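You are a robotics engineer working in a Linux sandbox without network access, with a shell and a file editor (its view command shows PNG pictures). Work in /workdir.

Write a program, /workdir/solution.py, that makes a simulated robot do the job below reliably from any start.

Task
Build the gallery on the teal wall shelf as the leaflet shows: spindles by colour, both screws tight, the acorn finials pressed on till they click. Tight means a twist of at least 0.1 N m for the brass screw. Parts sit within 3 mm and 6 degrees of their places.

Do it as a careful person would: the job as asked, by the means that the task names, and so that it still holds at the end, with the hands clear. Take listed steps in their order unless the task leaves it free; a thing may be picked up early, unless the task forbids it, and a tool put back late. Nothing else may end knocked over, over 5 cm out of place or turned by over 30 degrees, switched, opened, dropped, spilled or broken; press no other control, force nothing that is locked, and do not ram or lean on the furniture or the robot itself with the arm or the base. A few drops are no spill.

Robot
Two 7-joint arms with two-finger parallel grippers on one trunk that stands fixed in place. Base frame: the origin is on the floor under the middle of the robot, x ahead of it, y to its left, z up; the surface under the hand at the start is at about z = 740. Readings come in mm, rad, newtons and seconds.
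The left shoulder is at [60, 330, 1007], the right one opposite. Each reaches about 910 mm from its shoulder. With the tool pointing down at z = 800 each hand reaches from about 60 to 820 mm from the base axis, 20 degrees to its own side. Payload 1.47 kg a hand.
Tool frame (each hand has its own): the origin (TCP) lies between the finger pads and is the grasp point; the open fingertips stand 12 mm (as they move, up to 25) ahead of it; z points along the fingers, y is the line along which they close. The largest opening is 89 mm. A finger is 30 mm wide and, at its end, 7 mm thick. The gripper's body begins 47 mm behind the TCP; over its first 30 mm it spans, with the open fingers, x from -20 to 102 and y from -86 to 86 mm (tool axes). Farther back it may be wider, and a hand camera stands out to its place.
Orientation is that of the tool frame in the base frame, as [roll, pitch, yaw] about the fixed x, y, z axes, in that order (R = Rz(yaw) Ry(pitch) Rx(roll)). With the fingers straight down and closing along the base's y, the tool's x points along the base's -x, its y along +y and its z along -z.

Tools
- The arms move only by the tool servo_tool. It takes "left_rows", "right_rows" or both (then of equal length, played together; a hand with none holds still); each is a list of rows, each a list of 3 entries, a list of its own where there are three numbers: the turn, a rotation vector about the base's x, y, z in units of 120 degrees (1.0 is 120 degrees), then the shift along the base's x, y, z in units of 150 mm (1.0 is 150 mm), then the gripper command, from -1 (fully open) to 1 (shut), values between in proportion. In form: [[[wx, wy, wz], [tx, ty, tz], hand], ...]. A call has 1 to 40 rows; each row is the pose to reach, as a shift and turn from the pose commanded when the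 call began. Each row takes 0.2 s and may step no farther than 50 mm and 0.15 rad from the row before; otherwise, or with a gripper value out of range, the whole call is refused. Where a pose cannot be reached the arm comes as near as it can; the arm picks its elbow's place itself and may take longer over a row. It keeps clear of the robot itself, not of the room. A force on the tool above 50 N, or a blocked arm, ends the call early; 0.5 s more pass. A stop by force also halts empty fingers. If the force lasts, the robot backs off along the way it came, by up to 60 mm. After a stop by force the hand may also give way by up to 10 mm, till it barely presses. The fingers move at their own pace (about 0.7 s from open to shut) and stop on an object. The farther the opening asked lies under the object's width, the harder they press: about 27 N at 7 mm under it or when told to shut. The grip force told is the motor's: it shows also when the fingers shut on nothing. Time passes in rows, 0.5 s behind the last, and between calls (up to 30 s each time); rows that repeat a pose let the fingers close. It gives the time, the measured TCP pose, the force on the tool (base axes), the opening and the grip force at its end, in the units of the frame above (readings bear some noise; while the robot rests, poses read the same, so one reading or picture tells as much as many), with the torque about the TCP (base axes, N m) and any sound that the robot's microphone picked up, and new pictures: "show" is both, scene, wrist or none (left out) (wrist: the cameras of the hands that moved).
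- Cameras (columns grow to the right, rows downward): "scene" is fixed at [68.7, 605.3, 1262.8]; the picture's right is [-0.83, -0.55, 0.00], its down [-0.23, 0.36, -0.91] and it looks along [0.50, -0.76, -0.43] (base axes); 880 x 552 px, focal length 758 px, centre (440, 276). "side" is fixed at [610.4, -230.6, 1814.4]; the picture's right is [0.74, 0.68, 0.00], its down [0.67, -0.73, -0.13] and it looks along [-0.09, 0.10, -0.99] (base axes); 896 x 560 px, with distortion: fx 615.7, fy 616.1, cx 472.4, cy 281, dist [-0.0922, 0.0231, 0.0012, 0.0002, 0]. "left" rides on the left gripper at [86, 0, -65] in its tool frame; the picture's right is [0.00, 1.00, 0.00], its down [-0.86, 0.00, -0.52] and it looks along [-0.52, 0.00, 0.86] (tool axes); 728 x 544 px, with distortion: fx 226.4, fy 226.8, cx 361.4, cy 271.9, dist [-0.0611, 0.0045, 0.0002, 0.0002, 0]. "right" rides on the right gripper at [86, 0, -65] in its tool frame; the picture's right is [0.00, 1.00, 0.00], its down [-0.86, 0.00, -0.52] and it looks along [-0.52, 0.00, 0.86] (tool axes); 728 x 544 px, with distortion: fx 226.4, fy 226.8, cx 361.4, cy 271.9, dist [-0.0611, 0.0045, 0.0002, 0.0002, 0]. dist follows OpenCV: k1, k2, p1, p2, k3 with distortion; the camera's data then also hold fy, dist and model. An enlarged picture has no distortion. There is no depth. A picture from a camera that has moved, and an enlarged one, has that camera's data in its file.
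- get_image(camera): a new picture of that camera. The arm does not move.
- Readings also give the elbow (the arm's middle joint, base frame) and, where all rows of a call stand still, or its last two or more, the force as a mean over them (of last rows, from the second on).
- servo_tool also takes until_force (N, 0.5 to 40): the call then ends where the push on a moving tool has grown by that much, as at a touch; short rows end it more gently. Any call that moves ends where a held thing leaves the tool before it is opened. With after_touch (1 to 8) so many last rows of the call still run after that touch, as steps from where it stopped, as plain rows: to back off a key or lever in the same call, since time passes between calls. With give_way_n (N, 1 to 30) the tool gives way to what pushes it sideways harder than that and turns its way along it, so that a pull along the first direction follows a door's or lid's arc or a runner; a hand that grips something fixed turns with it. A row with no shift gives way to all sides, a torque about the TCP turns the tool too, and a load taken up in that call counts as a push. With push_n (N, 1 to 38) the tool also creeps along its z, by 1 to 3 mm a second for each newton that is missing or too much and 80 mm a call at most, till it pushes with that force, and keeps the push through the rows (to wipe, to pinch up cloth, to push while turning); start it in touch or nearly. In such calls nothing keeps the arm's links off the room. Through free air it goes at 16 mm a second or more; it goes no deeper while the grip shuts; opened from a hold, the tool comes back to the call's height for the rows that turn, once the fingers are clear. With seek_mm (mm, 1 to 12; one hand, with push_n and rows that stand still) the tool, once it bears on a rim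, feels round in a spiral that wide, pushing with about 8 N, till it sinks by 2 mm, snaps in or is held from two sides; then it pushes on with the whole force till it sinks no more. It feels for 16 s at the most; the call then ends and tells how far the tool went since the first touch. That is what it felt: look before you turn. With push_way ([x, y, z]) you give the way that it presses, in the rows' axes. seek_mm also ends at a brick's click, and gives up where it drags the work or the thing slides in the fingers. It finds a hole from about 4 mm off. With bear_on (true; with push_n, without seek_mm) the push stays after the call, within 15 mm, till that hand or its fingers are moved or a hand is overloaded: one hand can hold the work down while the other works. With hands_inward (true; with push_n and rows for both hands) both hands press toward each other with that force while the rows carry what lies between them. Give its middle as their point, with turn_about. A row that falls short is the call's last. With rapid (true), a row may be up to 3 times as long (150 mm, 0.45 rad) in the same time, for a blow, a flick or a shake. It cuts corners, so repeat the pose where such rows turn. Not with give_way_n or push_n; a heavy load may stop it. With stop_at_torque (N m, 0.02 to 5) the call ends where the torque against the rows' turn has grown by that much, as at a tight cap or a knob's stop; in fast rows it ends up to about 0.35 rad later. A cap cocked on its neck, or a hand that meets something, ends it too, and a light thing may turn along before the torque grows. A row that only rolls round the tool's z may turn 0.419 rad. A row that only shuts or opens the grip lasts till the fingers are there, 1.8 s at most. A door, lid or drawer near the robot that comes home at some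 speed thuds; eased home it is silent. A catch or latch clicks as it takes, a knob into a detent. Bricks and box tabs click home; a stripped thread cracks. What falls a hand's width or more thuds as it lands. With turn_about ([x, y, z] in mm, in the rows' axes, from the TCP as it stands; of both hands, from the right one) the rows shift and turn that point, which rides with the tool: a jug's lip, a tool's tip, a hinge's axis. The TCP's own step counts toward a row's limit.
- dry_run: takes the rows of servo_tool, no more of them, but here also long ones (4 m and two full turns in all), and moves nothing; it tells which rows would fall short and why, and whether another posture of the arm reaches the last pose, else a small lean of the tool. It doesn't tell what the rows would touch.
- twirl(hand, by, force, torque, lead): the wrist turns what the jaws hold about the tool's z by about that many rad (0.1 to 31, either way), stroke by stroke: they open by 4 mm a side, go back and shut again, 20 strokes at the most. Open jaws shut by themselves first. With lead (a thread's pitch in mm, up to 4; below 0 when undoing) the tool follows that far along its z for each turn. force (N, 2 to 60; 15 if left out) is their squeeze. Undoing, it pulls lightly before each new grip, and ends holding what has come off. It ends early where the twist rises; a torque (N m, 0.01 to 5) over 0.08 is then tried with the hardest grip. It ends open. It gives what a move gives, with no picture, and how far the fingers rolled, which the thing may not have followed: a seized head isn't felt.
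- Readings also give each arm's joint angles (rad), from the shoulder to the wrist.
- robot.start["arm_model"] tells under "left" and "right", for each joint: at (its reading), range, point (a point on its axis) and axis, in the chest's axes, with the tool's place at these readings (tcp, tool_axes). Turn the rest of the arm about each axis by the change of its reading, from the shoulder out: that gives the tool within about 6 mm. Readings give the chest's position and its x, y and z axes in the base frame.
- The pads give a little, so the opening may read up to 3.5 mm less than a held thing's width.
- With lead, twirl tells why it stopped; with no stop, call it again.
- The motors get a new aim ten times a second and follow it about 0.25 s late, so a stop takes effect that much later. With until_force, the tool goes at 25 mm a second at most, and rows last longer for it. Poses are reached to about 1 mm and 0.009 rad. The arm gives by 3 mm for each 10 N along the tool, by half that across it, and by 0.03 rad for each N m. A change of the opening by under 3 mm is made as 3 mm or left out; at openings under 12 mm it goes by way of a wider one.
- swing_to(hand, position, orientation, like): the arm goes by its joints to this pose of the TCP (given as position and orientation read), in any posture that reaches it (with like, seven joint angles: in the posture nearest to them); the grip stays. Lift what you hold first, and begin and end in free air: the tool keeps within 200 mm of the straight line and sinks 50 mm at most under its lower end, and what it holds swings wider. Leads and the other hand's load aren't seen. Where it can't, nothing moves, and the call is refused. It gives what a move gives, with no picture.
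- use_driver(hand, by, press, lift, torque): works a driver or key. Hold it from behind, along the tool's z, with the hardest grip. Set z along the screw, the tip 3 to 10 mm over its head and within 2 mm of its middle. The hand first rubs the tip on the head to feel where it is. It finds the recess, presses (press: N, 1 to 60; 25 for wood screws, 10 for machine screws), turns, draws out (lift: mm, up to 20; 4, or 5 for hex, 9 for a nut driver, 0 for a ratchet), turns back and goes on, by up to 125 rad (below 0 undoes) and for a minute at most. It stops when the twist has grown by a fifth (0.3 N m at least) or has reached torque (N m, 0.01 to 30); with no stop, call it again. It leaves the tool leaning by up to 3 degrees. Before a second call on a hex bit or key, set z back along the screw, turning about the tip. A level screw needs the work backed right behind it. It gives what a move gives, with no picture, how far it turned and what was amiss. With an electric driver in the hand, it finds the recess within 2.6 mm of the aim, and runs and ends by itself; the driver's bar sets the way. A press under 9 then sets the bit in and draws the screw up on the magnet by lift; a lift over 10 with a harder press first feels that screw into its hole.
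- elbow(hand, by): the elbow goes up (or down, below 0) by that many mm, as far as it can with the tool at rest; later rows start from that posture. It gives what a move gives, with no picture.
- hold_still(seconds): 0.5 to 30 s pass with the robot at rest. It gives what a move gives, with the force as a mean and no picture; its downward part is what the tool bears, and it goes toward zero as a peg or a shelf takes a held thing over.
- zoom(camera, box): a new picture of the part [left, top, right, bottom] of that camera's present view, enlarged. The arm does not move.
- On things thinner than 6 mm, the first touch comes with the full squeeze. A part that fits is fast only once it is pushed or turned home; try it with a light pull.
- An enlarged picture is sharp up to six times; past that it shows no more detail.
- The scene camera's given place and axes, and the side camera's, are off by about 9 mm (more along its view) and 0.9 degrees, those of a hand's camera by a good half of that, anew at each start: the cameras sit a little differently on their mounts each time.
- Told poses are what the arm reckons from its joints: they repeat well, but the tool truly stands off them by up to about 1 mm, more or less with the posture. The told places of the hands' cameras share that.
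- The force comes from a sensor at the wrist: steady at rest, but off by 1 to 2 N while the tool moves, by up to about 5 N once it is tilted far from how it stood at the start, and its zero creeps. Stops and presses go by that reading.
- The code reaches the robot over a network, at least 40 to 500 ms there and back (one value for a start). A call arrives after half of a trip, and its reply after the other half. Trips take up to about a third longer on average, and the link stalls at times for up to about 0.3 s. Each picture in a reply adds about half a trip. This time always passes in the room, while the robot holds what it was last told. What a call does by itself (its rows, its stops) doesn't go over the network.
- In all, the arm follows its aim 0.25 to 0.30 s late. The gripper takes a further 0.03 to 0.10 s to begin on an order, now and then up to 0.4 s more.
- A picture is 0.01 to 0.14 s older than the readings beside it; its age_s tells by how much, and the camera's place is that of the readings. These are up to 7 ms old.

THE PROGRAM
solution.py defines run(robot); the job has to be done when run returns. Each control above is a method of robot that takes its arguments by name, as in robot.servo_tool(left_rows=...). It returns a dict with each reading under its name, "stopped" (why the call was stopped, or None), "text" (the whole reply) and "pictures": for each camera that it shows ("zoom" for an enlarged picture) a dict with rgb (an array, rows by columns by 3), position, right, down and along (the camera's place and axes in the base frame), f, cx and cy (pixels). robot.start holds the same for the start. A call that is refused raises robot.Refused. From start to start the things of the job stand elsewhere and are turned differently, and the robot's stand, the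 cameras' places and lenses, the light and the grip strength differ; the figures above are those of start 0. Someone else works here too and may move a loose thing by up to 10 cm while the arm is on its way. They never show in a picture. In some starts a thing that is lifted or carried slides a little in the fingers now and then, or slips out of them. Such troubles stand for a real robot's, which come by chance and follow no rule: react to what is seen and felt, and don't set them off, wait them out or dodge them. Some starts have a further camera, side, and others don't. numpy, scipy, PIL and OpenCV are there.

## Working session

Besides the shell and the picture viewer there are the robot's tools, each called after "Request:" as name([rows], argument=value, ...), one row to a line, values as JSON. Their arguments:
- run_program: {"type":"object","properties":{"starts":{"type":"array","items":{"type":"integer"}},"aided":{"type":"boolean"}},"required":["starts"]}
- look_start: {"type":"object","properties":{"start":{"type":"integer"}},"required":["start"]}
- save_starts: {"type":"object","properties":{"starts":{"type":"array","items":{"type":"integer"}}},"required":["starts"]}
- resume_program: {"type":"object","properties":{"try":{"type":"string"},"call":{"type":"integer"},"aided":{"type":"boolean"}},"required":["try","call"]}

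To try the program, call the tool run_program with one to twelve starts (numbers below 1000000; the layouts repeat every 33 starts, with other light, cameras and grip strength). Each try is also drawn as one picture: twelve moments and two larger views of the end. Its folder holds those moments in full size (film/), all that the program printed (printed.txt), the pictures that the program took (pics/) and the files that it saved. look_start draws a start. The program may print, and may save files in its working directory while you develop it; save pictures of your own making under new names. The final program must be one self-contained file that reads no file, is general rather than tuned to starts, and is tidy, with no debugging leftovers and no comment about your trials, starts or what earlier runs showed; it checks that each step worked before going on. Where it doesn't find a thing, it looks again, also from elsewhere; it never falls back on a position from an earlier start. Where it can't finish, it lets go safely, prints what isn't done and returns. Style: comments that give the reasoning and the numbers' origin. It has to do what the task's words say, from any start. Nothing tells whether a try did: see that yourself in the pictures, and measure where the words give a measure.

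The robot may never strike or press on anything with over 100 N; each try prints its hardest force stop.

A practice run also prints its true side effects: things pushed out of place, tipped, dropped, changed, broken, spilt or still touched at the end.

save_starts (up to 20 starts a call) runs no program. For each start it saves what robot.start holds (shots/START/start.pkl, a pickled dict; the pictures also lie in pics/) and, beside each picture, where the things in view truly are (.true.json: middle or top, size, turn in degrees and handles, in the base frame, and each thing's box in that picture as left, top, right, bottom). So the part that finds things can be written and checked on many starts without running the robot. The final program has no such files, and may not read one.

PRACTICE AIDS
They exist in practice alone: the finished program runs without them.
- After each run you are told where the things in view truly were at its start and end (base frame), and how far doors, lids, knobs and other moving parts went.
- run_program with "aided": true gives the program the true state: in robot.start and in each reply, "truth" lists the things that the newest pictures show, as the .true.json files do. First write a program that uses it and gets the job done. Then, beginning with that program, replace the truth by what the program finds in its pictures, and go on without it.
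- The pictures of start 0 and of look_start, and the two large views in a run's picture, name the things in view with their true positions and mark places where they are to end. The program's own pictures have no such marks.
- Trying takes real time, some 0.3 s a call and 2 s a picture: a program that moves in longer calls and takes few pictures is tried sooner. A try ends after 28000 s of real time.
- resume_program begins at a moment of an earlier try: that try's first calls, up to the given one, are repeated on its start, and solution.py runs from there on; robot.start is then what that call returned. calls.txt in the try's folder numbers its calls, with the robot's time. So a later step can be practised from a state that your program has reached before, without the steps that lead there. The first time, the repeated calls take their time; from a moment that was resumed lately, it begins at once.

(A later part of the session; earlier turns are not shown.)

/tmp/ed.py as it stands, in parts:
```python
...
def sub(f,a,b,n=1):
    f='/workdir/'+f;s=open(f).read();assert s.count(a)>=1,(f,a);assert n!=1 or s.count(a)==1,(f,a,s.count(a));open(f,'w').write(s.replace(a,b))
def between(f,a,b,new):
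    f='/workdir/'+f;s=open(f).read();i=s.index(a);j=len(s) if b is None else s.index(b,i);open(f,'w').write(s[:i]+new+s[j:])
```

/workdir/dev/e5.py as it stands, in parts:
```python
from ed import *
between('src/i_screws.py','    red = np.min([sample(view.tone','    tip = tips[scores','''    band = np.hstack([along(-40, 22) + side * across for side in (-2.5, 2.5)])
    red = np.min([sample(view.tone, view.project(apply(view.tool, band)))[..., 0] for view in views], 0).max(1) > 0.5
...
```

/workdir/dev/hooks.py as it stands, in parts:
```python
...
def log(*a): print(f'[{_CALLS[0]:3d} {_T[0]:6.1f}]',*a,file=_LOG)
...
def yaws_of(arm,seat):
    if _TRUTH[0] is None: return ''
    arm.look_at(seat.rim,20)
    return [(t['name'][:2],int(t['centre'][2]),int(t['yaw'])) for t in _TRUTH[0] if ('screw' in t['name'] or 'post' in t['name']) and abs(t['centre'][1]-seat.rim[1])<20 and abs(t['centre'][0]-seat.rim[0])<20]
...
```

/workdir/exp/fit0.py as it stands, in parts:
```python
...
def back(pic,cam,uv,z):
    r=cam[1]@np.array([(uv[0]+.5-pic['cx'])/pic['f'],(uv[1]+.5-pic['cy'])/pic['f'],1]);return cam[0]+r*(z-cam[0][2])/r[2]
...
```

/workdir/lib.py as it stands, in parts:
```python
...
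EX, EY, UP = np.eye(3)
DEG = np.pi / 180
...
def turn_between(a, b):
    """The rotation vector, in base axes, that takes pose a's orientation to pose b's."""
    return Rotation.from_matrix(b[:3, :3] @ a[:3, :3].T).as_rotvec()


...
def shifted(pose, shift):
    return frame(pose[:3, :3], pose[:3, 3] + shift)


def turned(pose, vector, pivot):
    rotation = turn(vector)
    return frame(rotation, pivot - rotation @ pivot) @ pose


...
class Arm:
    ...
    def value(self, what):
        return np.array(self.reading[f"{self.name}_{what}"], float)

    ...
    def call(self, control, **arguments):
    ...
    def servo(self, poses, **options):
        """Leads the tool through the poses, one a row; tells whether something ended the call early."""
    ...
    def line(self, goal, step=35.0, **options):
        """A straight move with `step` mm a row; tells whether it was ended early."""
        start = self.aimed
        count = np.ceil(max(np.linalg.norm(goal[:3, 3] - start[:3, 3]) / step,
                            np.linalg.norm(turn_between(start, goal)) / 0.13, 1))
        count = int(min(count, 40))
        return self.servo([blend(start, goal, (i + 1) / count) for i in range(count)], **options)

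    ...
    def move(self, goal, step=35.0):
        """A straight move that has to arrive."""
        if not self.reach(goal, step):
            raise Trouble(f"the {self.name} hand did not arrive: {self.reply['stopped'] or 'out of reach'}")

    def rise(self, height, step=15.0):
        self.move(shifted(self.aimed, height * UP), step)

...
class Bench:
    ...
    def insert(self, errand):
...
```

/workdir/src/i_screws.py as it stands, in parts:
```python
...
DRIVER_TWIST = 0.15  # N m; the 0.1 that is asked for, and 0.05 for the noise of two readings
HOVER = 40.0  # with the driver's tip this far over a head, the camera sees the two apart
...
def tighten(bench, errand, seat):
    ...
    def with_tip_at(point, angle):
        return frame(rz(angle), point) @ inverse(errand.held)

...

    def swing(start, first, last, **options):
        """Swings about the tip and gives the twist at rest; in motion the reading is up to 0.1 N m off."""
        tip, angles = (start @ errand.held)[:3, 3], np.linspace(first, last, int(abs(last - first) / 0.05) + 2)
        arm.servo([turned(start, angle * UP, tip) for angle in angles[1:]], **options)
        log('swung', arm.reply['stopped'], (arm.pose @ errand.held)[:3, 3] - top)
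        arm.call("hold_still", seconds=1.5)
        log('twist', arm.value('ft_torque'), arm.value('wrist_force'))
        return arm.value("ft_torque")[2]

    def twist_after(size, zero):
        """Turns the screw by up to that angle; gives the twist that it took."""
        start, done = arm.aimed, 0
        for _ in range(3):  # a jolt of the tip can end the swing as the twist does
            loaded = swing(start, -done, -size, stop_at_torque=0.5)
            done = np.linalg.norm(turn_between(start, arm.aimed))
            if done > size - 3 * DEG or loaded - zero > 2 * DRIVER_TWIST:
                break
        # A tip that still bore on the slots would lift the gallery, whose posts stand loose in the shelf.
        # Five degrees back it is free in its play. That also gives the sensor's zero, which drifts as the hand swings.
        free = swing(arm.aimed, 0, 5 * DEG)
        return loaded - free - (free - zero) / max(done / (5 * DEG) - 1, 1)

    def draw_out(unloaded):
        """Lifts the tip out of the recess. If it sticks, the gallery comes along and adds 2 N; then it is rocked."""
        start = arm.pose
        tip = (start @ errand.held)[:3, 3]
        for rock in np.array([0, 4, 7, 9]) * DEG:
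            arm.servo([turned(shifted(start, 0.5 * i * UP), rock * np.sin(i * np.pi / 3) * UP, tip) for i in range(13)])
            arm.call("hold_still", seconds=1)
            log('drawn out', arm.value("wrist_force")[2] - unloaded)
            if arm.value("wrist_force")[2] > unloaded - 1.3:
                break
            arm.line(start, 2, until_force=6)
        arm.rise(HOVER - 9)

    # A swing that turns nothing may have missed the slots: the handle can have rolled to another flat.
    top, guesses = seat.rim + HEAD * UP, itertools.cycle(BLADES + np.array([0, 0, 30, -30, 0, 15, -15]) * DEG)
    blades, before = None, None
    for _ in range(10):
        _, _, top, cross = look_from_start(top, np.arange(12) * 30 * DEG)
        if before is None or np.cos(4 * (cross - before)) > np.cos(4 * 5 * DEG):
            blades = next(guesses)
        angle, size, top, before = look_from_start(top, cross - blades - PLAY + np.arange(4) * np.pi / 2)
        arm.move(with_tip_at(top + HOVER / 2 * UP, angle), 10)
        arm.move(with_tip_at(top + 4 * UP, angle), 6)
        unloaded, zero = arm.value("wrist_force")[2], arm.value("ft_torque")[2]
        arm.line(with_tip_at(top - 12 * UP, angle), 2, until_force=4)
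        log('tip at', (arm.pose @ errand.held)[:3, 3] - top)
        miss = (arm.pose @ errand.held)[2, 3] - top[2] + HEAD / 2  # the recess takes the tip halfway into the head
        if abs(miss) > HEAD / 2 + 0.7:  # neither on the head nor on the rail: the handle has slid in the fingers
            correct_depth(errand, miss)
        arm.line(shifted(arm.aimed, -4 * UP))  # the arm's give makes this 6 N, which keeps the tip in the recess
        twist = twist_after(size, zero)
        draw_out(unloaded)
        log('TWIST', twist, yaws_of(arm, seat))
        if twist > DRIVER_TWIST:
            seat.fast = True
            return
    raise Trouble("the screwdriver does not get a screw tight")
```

```bash
cd /workdir; cat > /tmp/e1.py <<'EOF'
import sys
sys.path.insert(0,'dev')
from ed import *
between('src/i_screws.py', "    def swing(start, first, last, **options):", "    # A swing that turns nothing may have missed", '''    def swing(start, first, last, **options):
        """Swings about the tip; gives the twist and the upward push at rest, since in motion they read far off."""
        tip, angles = (start @ errand.held)[:3, 3], np.linspace(first, last, int(abs(last - first) / 0.05) + 2)
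        arm.servo([turned(start, angle * UP, tip) for angle in angles[1:]], **options)
        arm.call("hold_still", seconds=1.5)
        log('twist', '%.0f' % (last / DEG), arm.value('ft_torque'), arm.value('wrist_force'), arm.reply['stopped'])
        return np.array([arm.value("ft_torque")[2], arm.value("wrist_force")[2]])

    def dry_swing(size):
        """The sensor's zero drifts by up to 0.1 N m and 1 N over a swing; gives it as a function of the angle."""
        start = arm.aimed
        last, first = swing(start, 0, -size), swing(start, -size, 0)
        return lambda angle: first + (first - last) * angle / size

    def turn_screw(size, zero):
        """Turns the screw by up to that angle and eases off; gives the twist that it took and the angle eased to."""
        start, angle = arm.aimed, 0
        for _ in range(3):  # a jolt of the tip can end the swing as the twist does
            loaded = swing(start, angle, -size, stop_at_torque=0.5)
            angle = -np.linalg.norm(turn_between(start, arm.aimed))
            twist = rest = (loaded - zero(angle))[0]
            if size + angle < 3 * DEG or twist > 2 * DRIVER_TWIST:
                break
        # A tip that still bore on the slots would lift the gallery, whose posts stand loose in the shelf.
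        for _ in range(4):
            if abs(rest) < 0.04:
                break
            eased = angle + np.sign(rest) * (1.5 + 12 * abs(rest)) * DEG  # 0.3 N m are gone after five degrees
            angle, rest = eased, (swing(start, angle, eased) - zero(eased))[0]
            log('rest', rest)
        return twist, angle

    def draw_out(unloaded):
        """Lifts the tip 3 mm clear of the head and rocks it there, so that a gallery that has come along drops back.

        One end of the gallery weighs 0.9 N. Tells whether the tip came free at once; more rocking may undo the screw.
        """
        start = arm.pose
        tip = (start @ errand.held)[:3, 3]
        arm.line(shifted(start, 6 * UP), 0.5)
        start = arm.aimed
        for tries, rock in enumerate(np.array([5, 8, 11, 14]) * DEG):
            arm.servo([turned(start, rock * np.sin(i * np.pi / 4) * UP, tip) for i in range(1, 17)])
            arm.call("hold_still", seconds=1.5)
            log('drawn out', arm.value("wrist_force")[2] - unloaded)
            if arm.value("wrist_force")[2] > unloaded - 0.5:
                break
        arm.rise(HOVER - 9)
        return tries == 0

''')
sub('src/i_screws.py', '''        arm.move(with_tip_at(top + HOVER / 2 * UP, angle), 10)
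        arm.move(with_tip_at(top + 4 * UP, angle), 6)
        unloaded, zero = arm.value("wrist_force")[2], arm.value("ft_torque")[2]
''', '''        arm.move(with_tip_at(top + HOVER / 2 * UP, angle), 10)
        zero = dry_swing(size)
        arm.move(with_tip_at(top + 4 * UP, angle), 6)
''')
sub('src/i_screws.py', '''        twist = twist_after(size, zero)
        draw_out(unloaded)
        log('TWIST', twist, yaws_of(arm, seat))
        if twist > DRIVER_TWIST:
''', '''        twist, eased = turn_screw(size, zero)
        log('TWIST', twist, yaws_of(arm, seat))
        if draw_out(zero(eased)[1]) and twist > DRIVER_TWIST:
''')
EOF
python3 /tmp/e1.py; cat dev/res.sh; ls runs/030_start84 | head -30; ls runs/030_start84/cp* runs/030_start83/cp* | tail -60; cat dev/main.py dev/hooks.py
```

```text
#!/bin/bash
# res.sh RUN CALL [extra dev files]
cd /workdir; echo "RESUME='/workdir/runs/$1/cp$(printf %04d $2).pkl'" > dev/x_cp.py; shift; shift; python3 build.py dev/hooks.py dev/x_res.py dev/x_cp.py "$@"
calls.txt
cp0075.pkl
cp0103.pkl
cp0132.pkl
cp0156.pkl
cp0182.pkl
cp0210.pkl
cp0237.pkl
cp0266.pkl
cp0291.pkl
cp0319.pkl
cp0348.pkl
cp0377.pkl
cp0404.pkl
cp0420.pkl
cp0448.pkl
cp0477.pkl
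cp0525.pkl
cp0580.pkl
cp0586.pkl
cp0662.pkl
cp0712.pkl
cp0882.pkl
cp0905.pkl
cp0929.pkl
cp0944.pkl
cp0964.pkl
cp0988.pkl
cp1012.pkl
cp1036.pkl
runs/030_start83/cp0926.pkl
runs/030_start83/cp0996.pkl
runs/030_start83/cp1060.pkl
runs/030_start83/cp1124.pkl
runs/030_start83/cp1196.pkl
runs/030_start83/cp1268.pkl
runs/030_start83/cp1335.pkl
runs/030_start83/cp1405.pkl
runs/030_start83/cp1479.pkl
runs/030_start83/cp1551.pkl
runs/030_start83/cp1618.pkl
runs/030_start83/cp1690.pkl
runs/030_start83/cp1758.pkl
runs/030_start83/cp1830.pkl
runs/030_start83/cp1910.pkl
runs/030_start83/cp1980.pkl
runs/030_start83/cp2005.pkl
runs/030_start83/cp2032.pkl
runs/030_start84/cp0075.pkl
runs/030_start84/cp0103.pkl
runs/030_start84/cp0132.pkl
runs/030_start84/cp0156.pkl
runs/030_start84/cp0182.pkl
runs/030_start84/cp0210.pkl
runs/030_start84/cp0237.pkl
runs/030_start84/cp0266.pkl
runs/030_start84/cp0291.pkl
runs/030_start84/cp0319.pkl
runs/030_start84/cp0348.pkl
runs/030_start84/cp0377.pkl
runs/030_start84/cp0404.pkl
runs/030_start84/cp0420.pkl
runs/030_start84/cp0448.pkl
runs/030_start84/cp0477.pkl
runs/030_start84/cp0525.pkl
runs/030_start84/cp0580.pkl
runs/030_start84/cp0586.pkl
runs/030_start84/cp0662.pkl
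runs/030_start84/cp0712.pkl
runs/030_start84/cp0882.pkl
runs/030_start84/cp0905.pkl
runs/030_start84/cp0929.pkl
runs/030_start84/cp0944.pkl
runs/030_start84/cp0964.pkl
runs/030_start84/cp0988.pkl
runs/030_start84/cp1012.pkl
runs/030_start84/cp1036.pkl
runs/030_start84/cp1060.pkl
runs/030_start84/cp1075.pkl
runs/030_start84/cp1078.pkl
runs/030_start84/cp1102.pkl
runs/030_start84/cp1106.pkl
runs/030_start84/cp1129.pkl
runs/030_start84/cp1178.pkl
runs/030_start84/cp1201.pkl
runs/030_start84/cp1233.pkl
runs/030_start84/cp1321.pkl
runs/030_start84/cp1326.pkl
runs/030_start84/cp1361.pkl
runs/030_start84/cp1397.pkl
_run=run
def run(robot):
    try: _run(robot)
    except Exception:
        import traceback;log('CRASH',traceback.format_exc());print(traceback.format_exc()[-600:])
import pickle as _pk, time as _time
_LOG=open('log.txt','w',buffering=1);_N=[0];_CALLS=[0];_ROBOT=[None];_T=[0.];_TRUTH=[None]
np.set_printoptions(precision=2,suppress=True,linewidth=200)
def log(*a): print(f'[{_CALLS[0]:3d} {_T[0]:6.1f}]',*a,file=_LOG)
_vi=View.__init__
def _view_init(self,picture,arm):
    _vi(self,picture,arm);self.n=_N[0];_N[0]+=1
    pic={k:v for k,v in picture.items() if k!='rgb'}
    _pk.dump(dict(jpg=cv2.imencode('.webp',picture['rgb'],[cv2.IMWRITE_WEBP_QUALITY,101])[1],pic=pic,name=arm.name,tool=arm.told_pose,opening=arm.opening,correction=arm.mount.correction,offset=arm.mount.offset,gains=arm.mount.gains,camera=arm.camera,truth=arm.reading.get('truth'),call=_CALLS[0]),open(f'v{self.n:03d}.pkl','wb'))
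    log('view',self.n,arm.name,'f',round(self.f))
View.__init__=_view_init
_call=Arm.call
def _logged_call(self,control,**a):
    _CALLS[0]+=1;c0=_time.process_time()
    try: r=_call(self,control,**a)
    except Trouble as e:
        _CALLS[0]-=isinstance(e,Refusal);log('  REFUSED',control,e);raise
    _T[0]=self.reading['t'];_TRUTH[0]=r.get('truth',_TRUTH[0])
    if control not in('zoom','hold_still'):
        R=self.told_pose
        rows=a.get(self.name+'_rows')
        extra=[l for l in r['text'].split('\n') if not l.startswith(('t:','left_','right_','chest','left joints','right joints','stopped'))]
        if len(extra)>4: extra=extra[-4:]
        log('  ',self.name[0],control,len(rows) if rows else '',{k:v for k,v in a.items() if k not in('hand','position','orientation','like','left_rows','right_rows')} or '','p',self.pose[:3,3].round(1),'yaw %.0f tilt %.0f'%(azimuth(np.cross(R[:3,1],-UP))/DEG,np.arctan2(R[2,0],-R[2,2])/DEG),'w',self.opening,self.value('grasp_force'),'F',self.value('wrist_force'),'T',self.value('ft_torque'),'q',self.joints,(r['stopped'] or '')[:90],extra or '')
    return r
Arm.call=_logged_call
def yt(p): return 'yaw %.0f tilt %.0f'%(azimuth(np.cross(p[:3,1],-UP))/DEG,np.arctan2(p[2,0],-p[2,2])/DEG)
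def checkpoint(job):
    if not job.steps: return
    w=job.world;seats=[s for st in job.steps for s in st]
    d=dict(shelf=w.shelf,board=w.board,things=[(t.kind.name,t.pose,t.merit,t.set_aside,seats.index(t.seat) if t.seat else None) for t in w.things],
      arms=[(a.mount.correction,a.mount.offset,a.mount.gains,a.aim,a.grip,a.lens,a.camera,a.shoulder) for a in job.arms],calls=_CALLS[0],n=_N[0],extra=[(s.fast,s.pose,s.entry,s.checked) for s in seats],home=job.homes.get(DRIVERS))
    _pk.dump(d,open(f'cp{_CALLS[0]:04d}.pkl','wb'));log('CHECKPOINT',_CALLS[0],sum(s.thing is not None for s in seats),'cpu %.0f'%_time.process_time())
def restore(robot,f):
    d=_pk.load(open(f,'rb'));job=Bench.__new__(Bench);job.arms=[];job.focus=d['shelf'][:3,3];job.shelf_in_doubt=False;job.homes={} if d.get('home') is None else {DRIVERS:d['home']}
    for name,v in zip(('left','right'),d['arms']):
        a=Arm.__new__(Arm);a.robot,a.name,a.side=robot,name,1 if name=='left' else -1
        a.mount=Mount(v[2]);a.mount.correction,a.mount.offset=v[:2];a.aim,a.grip,a.lens,a.camera,a.shoulder=v[3:];a.load=np.zeros((0,3));a.reading={};a.clicks=0;a.tried,a.snags=[],[];job.arms.append(a)
    job.left,job.right=job.arms;job.world=w=World(d['shelf']);w.board=d['board'];job.steps=leaflet_steps(w.shelf);seats=[s for st in job.steps for s in st]
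    K={k.name:k for k in SMALL_KINDS+LONG_KINDS}
    for n,p,m,sa,si in d['things']:
        t=Thing(K[n],p);t.merit,t.set_aside=m,sa;w.things.append(t)
        if si is not None: t.seat=seats[si];t.seat.thing=t
    for s,x in zip(seats,d['extra']):
        if len(x)==4: s.fast,s.pose,s.entry,s.checked=x
        else:
            rim=s.rim[2];s.fast,s.pose=x
            if s.kind is SCREWS and s.pose[2,3]<rim-SHANK+.5: s.entry=SHANK
        if s.thing: s.thing.pose=s.pose
    _CALLS[0]=d['calls'];_N[0]=d['n']
    for a in job.arms: a.call('hold_still',seconds=0.5)
    return job
def last_error(e):
    import traceback
    return traceback.format_exc() if not isinstance(e,Trouble) else ''
def log_thing(t,length,colour): t.debug=t.share,length,colour

def yaws_of(arm,seat):
    if _TRUTH[0] is None: return ''
    arm.look_at(seat.rim,20)
    return [(t['name'][:2],int(t['centre'][2]),int(t['yaw'])) for t in _TRUTH[0] if ('screw' in t['name'] or 'post' in t['name']) and abs(t['centre'][1]-seat.rim[1])<20 and abs(t['centre'][0]-seat.rim[0])<20]
def experiment(bench,errand,goal,seen): return goal,seen
```

```bash
cd /workdir; cat src/f_world.py
```

```text
# ---------------------------------------------------------------------------------------------
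# What is where
# ---------------------------------------------------------------------------------------------

class Kind:
    """A sort of thing: its shape, its colour, how many there are, and how it can rest.

    `rests` gives in degrees each tilt, and the turn about the vertical after which it looks the same again.
    """

    def __init__(self, name, shape, colour, count, rests):
        self.name, self.shape, self.colour, self.count = name, shape, colour, count
        self.rests = [(tilt * DEG, period * DEG) for tilt, period in rests.items()]

    def resting(self, tilt, yaw, place):
        """The pose with the thing's middle over the place and its lowest point at the place's height."""
        pose = frame(rz(yaw) @ ry(tilt))
        middle, lowest = apply(pose, self.shape.middle), apply(pose, self.shape.points)[:, 2].min()
        return shifted(pose, place - np.r_[middle[:2], lowest])


# Colours are log tones after the white balance, as a middle and a spread, read off the parts under
# many lights. The ferrule also rests aslant on the board's edge.
CREAM = (0.02, -0.11, 0.4), (0.08, 0.13, 0.27)
WHITE = (-0.02, 0.04, 0.4), (0.1, 0.15, 0.2)
BRASS = (0.31, -1.12, 0), (0.17, 0.5, 9), (0.03, -0.3, 0.4), (0.15, 0.3, 0.15)
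FERRULES = Kind("ferrule", FERRULE, WHITE, 5, {0: 1, 90: 180, 37: 360})
POSTS = Kind("post", POST, CREAM, 2, {0: 90, 90: 360})
FINIALS = Kind("finial", FINIAL, CREAM, 2, {0: 1, 95: 360, 68: 360, 122: 360})
SCREWS = Kind("screw", SCREW, BRASS, 2, {0: 1, 83: 360, 60: 360, 106: 360})
BLUE = Kind("blue spindle", SPINDLE, ((-0.12, 0.32, 0), (0.17, 0.19, 9)), 2, {0: 1, 90: 360})
ORANGE = Kind("orange spindle", SPINDLE, ((0.52, -0.35, 0), (0.16, 0.15, 9)), 2, {0: 1, 90: 360})
YELLOW = Kind("yellow spindle", SPINDLE, ((0.2, -0.92, 0), (0.13, 0.4, 9)), 1, {0: 1, 90: 360})
SMALL_KINDS = (POSTS, BLUE, ORANGE, YELLOW, FERRULES, FINIALS, SCREWS)
RAILS = Kind("rail", RAIL, ((0.28, -0.4, 0), (0.09, 0.14, 9)), 1, {0: 180})
DRIVERS = Kind("screwdriver", DRIVER, None, 1, {86: 360})
LEAFLETS = Kind("leaflet", LEAFLET, None, 1, {30: 360})
LONG_KINDS = (RAILS, DRIVERS, LEAFLETS)
ANY_TILT = [(tilt * DEG, 2 * np.pi) for tilt in range(10, 171, 10)]
LIKELY = 1.0  # a merit; a part well seen rates 3 to 7
TABLE_LEDGE = 30.0  # the table's front edge is this far from the board's
NUDGE = 120.0  # someone else may move a thing by 100 mm


def look_alikes(colours):
    """The small kinds that may show one of these colours; the light can make cream and white alike."""
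    colours = colours | ({CREAM, WHITE} if colours & {CREAM, WHITE} else set())
    return [kind for kind in SMALL_KINDS if kind.colour in colours]


class Thing:
    def __init__(self, kind, pose, askew=False):
        self.kind, self.shape, self.pose = kind, kind.shape, pose
        self.askew = askew  # whether it leans on something or is caught on a rim, and so may stand at any tilt
        self.share = self.length = self.merit = 0.0  # how much of how long an outline the pictures bear out
        self.seat = None  # where it has been built in
        self.set_aside = False  # whether it has been put down on a spare spot

    @property
    def sure(self):
        """Chance likenesses in wood, shadow and other things bear out up to 0.85 of an outline."""
        return self.share > 0.88 and self.merit > 2 * LIKELY

    @property
    def middle(self):
        return apply(self.pose, self.shape.middle)

    @property
    def core(self):
        return apply(self.pose, self.shape.core)

    @property
    def top(self):
        return apply(self.pose, self.shape.points)[:, 2].max()

    @property
    def solids(self):
        return self.shape.solids.moved(self.pose)


class World:
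    """The table, the board, the shelf and the things about them, as far as the pictures have shown them."""

    def __init__(self, shelf):
        self.shelf, self.board, self.things = shelf, None, []
        self.board_top = shelf[2, 3] - SHELF_HEIGHT
        self.table = self.board_top - BOARD_THICKNESS

    @property
    def fixed(self):
        table = box((250, 1500), (-1500, 1500), (self.table - 200, self.table))
        return table + BOARD.solids.moved(self.board) + SHELF.solids.moved(self.shelf)

    def solids(self, *without):
        return sum((thing.solids for thing in self.things if thing not in without), self.fixed)

    def loose(self, kind):
        return [thing for thing in self.things if thing.kind is kind and thing.seat is None]

    def beyond_board(self, point):
        """How far outside the board's edge the point lies; below 0 over the board."""
        return float((np.abs(apply(inverse(self.board), point)[:2]) - BOARD.high[:2]).max())

    def floors(self, kind, tilt, point):
        """The heights on which a thing with its middle about there could rest at that tilt."""
        beyond, slack = self.beyond_board(point), 0.7 * kind.shape.radius
        if apply(inverse(self.board), point)[0] < BOARD.low[0] - TABLE_LEDGE - slack:
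            return []
        if abs(np.sin(2 * tilt)) > 0.4:  # aslant: leaning on the board's edge, its lower end on the table
            return [self.table] if -slack < beyond < 2 * slack else []
        if tilt == 0 and kind.shape is SPINDLE:  # it hangs in its rack by the collar
            return [self.board_top + 1.2] * (beyond < 0)
        floors = [self.table] * (beyond > -slack) + [self.board_top] * (beyond < slack)
        if tilt > 0 or kind.shape in (FERRULE, FINIAL):  # the others stand only in the holes of blocks and shelf
            fixed = self.fixed
            over = (np.abs(fixed.local(point[None])[:, 0, :2]) < fixed.halves[:, :2]).all(1)
            tops = (fixed.poses[:, 2, 3] + fixed.halves[:, 2])[over]
            floors += [top for top in tops if self.board_top + 5 < top < self.board_top + 30]
        return floors

    def can_rest(self, thing):
        """Whether the pose is a possible one: not inside the board or a block, nor hanging in the air."""
        points = apply(thing.pose, thing.shape.points)
        in_hole = thing.pose[2, 2] > 0.99 and thing.shape in (POST, SPINDLE, SCREW)
        if not in_hole and (self.fixed.distance(thing.core) < -1.5).mean() > 0.15:
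            return False
        if thing.askew:
            return abs(self.fixed.distance(points).min()) < 3.5
        if points[:, 2].min() > self.table + 5:
            return self.beyond_board(thing.middle) < 4
        gap = BOARD.solids.moved(self.board).distance(points).min()
        aslant = abs(thing.pose[2, 2] * np.linalg.norm(thing.pose[2, :2])) > 0.2
        return -3.5 < gap < (3.5 if aslant else np.inf)

    @staticmethod
    def spread(thing):
        """How far a first guess at a resting thing may be off: little in height and tilt, unless it leans."""
        aslant = abs(thing.pose[2, 2] * np.linalg.norm(thing.pose[2, :2])) > 0.2 and thing.kind is not LEAFLETS
        if thing.askew and thing.kind in LONG_KINDS:  # its length tells how far it is from the camera
            return 4, 4, 3, 0.05, 0.05, 0.3
        return (4, 4, 0.6, 0.1, 0.1, 0.3) if aslant or thing.askew else (4, 4, 0.15, 0.005, 0.005, 0.3)

    def find_board(self, views):
        centre = shifted(self.shelf, -SHELF_HEIGHT * UP)
        guesses = [centre @ frame(rz(yaw), (0, 0, -BOARD_THICKNESS)) for yaw in np.arange(-10, 10.1, 0.5) * DEG]
        _, pose = Plan(views, centre[:3, 3], 560, 3).search(BOARD, guesses, 100, pieces=200)[0]
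        for reach in (5, 2):
            pose = fit(BOARD, pose, views, (5, 5, 0.01, 1e-4, 1e-4, 0.02), reach)
        if agreement(BOARD, pose, views, tolerance=0.9)[0] < 0.4:
            raise Trouble("the board was not seen")
        self.board = pose

    def judge(self, thing, views, reach=2.5):
        """Fits the thing to the views and rates it by how much of its outline fits and by its colour."""
        others = self.solids(thing).near(thing.middle, thing.shape.radius + 100)
        thing.pose = fit(thing.shape, thing.pose, views, self.spread(thing), reach, others=others)
        thing.share, thing.length = agreement(thing.shape, thing.pose, views, others, tolerance=0.42)
        inside, around = self.colour_fit(thing.kind, thing.pose, views, others)
        # Where the outline fits only so-so, it counts against the thing if its colour goes on beyond it.
        colour = max(inside - around * np.clip(12 * (1 - thing.share), 0.5, 2), 0.02 * inside)
        outline = max(thing.share - 0.55, 0.03 * thing.share) * np.sqrt(min(thing.length, 150))
        thing.merit = 1.25 * outline * colour ** 0.7
        log_thing(thing, thing.length, colour)
        return thing

    @staticmethod
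    def colour_fit(kind, pose, views, others):
        """How well the kind's colour is found within the outline, and around it."""
        if kind.colour is None:
            return 1.0, 0.0
        core, fits = apply(pose, kind.shape.core), []
        for view in views:
            shown = core[view.shows(core) & ~(view.hand + others).hide(core, view.eye)]
            if len(shown) > 3:
                inside = likeness(sample(view.tone, view.project(shown)[None])[0], kind.colour)
                pixels = view.project(apply(pose, kind.shape.points))
                ways = rz(np.arange(32) * np.pi / 16)[:, :2, 0]
                halo = pixels[(pixels @ ways.T).argmax(0)] + 3 * view.scale(core[0]) * ways
                halo = np.vstack([halo + share * (np.roll(halo, 1, 0) - halo) for share in (0, 0.25, 0.5, 0.75)])
                lengths = np.tile(np.linalg.norm(halo[:32] - np.roll(halo[:32], 1, 0), axis=1), 4)
                outside = np.average(likeness(sample(view.tone, halo[None])[0], kind.colour), weights=lengths)
                fits.append((np.percentile(inside, 78), outside))
        return max(fits, default=(0.0, 0.0))

    def seeds(self, view, kind):
        """Pixels about which the picture has a patch of this kind's colour."""
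        scale = view.f / (view.eye[2] - self.board_top)
        like = likeness(view.tone, kind.colour)
        patch = cv2.GaussianBlur(like, (0, 0), 3 * scale) - 0.7 * cv2.GaussianBlur(like, (0, 0), 12 * scale)
        peaks = (patch >= cv2.dilate(patch, np.ones((int(20 * scale),) * 2))) & (patch > 0.17)
        return np.argwhere(peaks)[:, ::-1].astype(float)

    def identify(self, view, pixel, kinds, askew=False):
        """The thing of one of these kinds that best explains the picture about that pixel, if any does."""
        trials = []
        for kind in kinds:
            shape, radius = kind.shape, 0.8 * kind.shape.radius
            for tilt, period in ANY_TILT if askew else kind.rests:
                rise = apply(kind.resting(tilt, 0, np.zeros(3)), shape.middle)[2]
                point = view.onto(pixel[None], self.board_top + rise)[0]
                for floor in self.floors(kind, np.pi / 2 if askew else tilt, point):
                    centre = view.onto(pixel[None], floor + rise)[0]
                    plan = Plan([view], centre, radius + 1.3 * shape.radius, 1.0)
                    if plan.strength.max((1, 2)).min() < 0.3:  # every part has clear edges in most directions
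                        continue
                    first = kind.resting(tilt, 0, centre - rise * UP)
                    yaws = np.arange(0, period, 4 / min(shape.radius, 30))
                    found = plan.search(shape, [turned(first, yaw * UP, centre) for yaw in yaws], radius, kind.colour)
                    found = [(score, Thing(kind, pose, askew)) for score, pose in found[:12] if score > 0.15]
                    found = [(score, thing) for score, thing in found if self.can_rest(thing)]
                    other_way = [f for f in found if f[1].pose[:2, 2] @ found[0][1].pose[:2, 2] < 0]
                    trials += found[:1] + other_way[:1]
        judged = [self.judge(thing, [view]) for _, thing in sorted(trials, key=rating, reverse=True)[:6]]
        return max(filter(self.can_rest, judged), key=lambda thing: thing.merit, default=None)

    def find_small(self, views):
        """Adds the small things that the views show for sure and that are not known yet; gives the doubtful ones."""
        seeds = []
        for view, kind in itertools.product(views, SMALL_KINDS):
            pixels = self.seeds(view, kind)
            for pixel, point in zip(pixels, view.onto(pixels, self.board_top)):
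                # Steep sights come first, and brass last, for a post's insert looks like a screw's head.
                seeds.append((angle_between(view.eye - point, UP) + 2 * (kind is SCREWS), view, pixel, point, kind))
        tried, doubtful = [], []
        for _, view, pixel, point, kind in sorted(seeds, key=rating):
            known = sum((thing.solids.grown(3) for thing in self.things), view.hand)
            if known.hide(point[None] - 5 * unit(view.eye - point), view.eye)[0]:
                continue
            if any(other is view and np.linalg.norm(point - place) < 8 for other, place in tried):
                continue
            tried.append((view, point))
            near = {seed[4].colour for seed in seeds if seed[1] is view and np.linalg.norm(seed[3] - point) < 12}
            thing = self.identify(view, pixel, look_alikes(near))
            if thing is not None and self.has_room_for(thing):
                (self.things if thing.sure else doubtful).append(thing)
        return sorted(doubtful, key=lambda thing: -thing.merit)

    def lacks(self, kind):
        return sum(thing.kind is kind for thing in self.things) < kind.count

    def second_look(self, thing, close_up, kinds):
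        """What a close-up shows at the place of a thing that is not among the known ones, or None."""
        found = [self.judge(Thing(thing.kind, thing.pose, thing.askew), [close_up]),
                 self.identify(close_up, close_up.project(thing.middle), kinds)]
        best = max(filter(None, found), key=lambda other: other.merit)
        kinds = list(filter(self.lacks, kinds))
        if best.share < 0.93 and kinds:
            # With its tilt free a shape fits more by chance, so it has to fit clearly better.
            leaning = self.identify(close_up, close_up.project(best.middle), kinds, askew=True)
            log('leaning?', best.kind.name, '%.2f %.1f' % (best.share, best.merit), leaning and (leaning.kind.name, leaning.middle, leaning.pose[:3, 2], '%.2f %.1f' % (leaning.share, leaning.merit)))
            if leaning is not None and leaning.sure and leaning.share > (best.share + 1) / 2:
                best = leaning
        best.set_aside = thing.set_aside
        log('second look', thing.kind.name, thing.middle, '%.1f' % thing.merit, '->', best.kind.name, best.middle, best.pose[:3, 2], '%.1f' % best.merit, np.array(best.debug))
        return best if best.share > 0.68 and best.merit > LIKELY and self.has_room_for(best) else None

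    def has_room_for(self, thing):
        return all((other.solids.distance(thing.core) < 0).mean() < 0.15 for other in self.things)

    def find_long(self, kind, views, centre, radius):
        """Looks for one of the long things within the radius of that place; it replaces the one known."""
        floor = self.table if kind is LEAFLETS else self.board_top
        place = np.r_[centre[:2], floor]
        (tilt, period), = kind.rests
        yaws = np.arange(0, period, 3.5 / kind.shape.radius)
        if kind is LEAFLETS:  # it faces the robot, and the board's long edges must not pass for its foot
            plan = Plan(views, place, radius + kind.shape.radius, 2.5, BOARD.solids.moved(self.board).grown(8))
            yaws = yaws[yaws < np.pi / 2] - np.pi / 4
        else:
            plan = Plan(views, place + 16 * UP, radius + kind.shape.radius, 2.5)
        found = plan.search(kind.shape, [kind.resting(tilt, yaw, place) for yaw in yaws], radius, kind.colour)
        old = self.loose(kind)
        self.things = [thing for thing in self.things if thing not in old]
        # A long thing's sides fit wherever it is slid along them, so it is tried a little to both ends as well.
        along = np.eye(3)[np.argmax(kind.shape.high - kind.shape.low)]
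        poses = [pose @ frame(origin=slide * along) for _, pose in found[:2] for slide in (0, -4, 4)]
        guesses = [Thing(kind, pose) for pose in poses] + [Thing(kind, thing.pose, thing.askew) for thing in old]

        def best_of(things):
            return max(((thing.share * np.sqrt(min(thing.length / 300, 1)), thing)  # a short outline fits by chance
                        for thing in (self.judge(self.judge(thing, views, 4), views) for thing in things)), key=rating)

        evidence, best = best_of(guesses)
        if best.share < 0.85 and kind is not LEAFLETS:  # once dropped, it may lie propped on the shelf or a block
            guesses = []
            for (_, pose), lift, slope in itertools.product(found[:2], (-6, 6, 14, 22), (-7 * DEG, 0, 7 * DEG)):
                middle = apply(pose, kind.shape.middle)
                sight = min((view.eye - middle for view in views), key=np.linalg.norm)
                pose = turned(pose, slope * np.cross(pose[:3, :3] @ along, UP), middle)
                guesses.append(Thing(kind, shifted(pose, lift * sight / sight[2]), askew=True))
            more, propped = best_of(guesses)
            log('propped?', evidence, more, propped.share, propped.middle, propped.pose[:3, :3] @ along)
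            if propped.share > (best.share + 1) / 2 and self.can_rest(propped):
                evidence, best = more, propped
        self.things += [best] if evidence > 0.55 else old

    def in_sight(self, thing, view):
        """The share of the thing that lies in the picture with nothing known in front of it."""
        core = thing.core[self.fixed.distance(thing.core) > 0]
        return float((view.shows(core, 12) & ~(view.hand + self.solids(thing)).hide(core, view.eye)).mean())

    def observe(self, view, enlarge, effort):
        """Checks the loose things that the view takes in, and adds what is new in it.

        Doubts are settled by close-ups, which `enlarge` takes about a place; `effort` limits those of new things.
        """
        def settle(thing, kinds):
            thing = self.second_look(thing, enlarge(thing.middle, thing.shape.radius + 15), kinds)
            self.things += [thing] if thing else []

        for thing in [thing for thing in self.things if thing.seat is None]:
            sight = self.in_sight(thing, view)
            if thing.kind in LONG_KINDS:
                if sight > 0.3 and self.judge(thing, [view]).share < 0.7:
                    self.find_long(thing.kind, [view], thing.middle, NUDGE)
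            elif sight > (0.85 if thing.sure else 0.4) and not self.judge(thing, [view], 4).sure:
                self.things.remove(thing)
                settle(thing, [thing.kind])
        for thing in self.find_small([view]):
            kinds = look_alikes({thing.kind.colour})
            if effort and any(map(self.lacks, kinds)) and self.has_room_for(thing):
                settle(thing, kinds)
                effort -= 1
```

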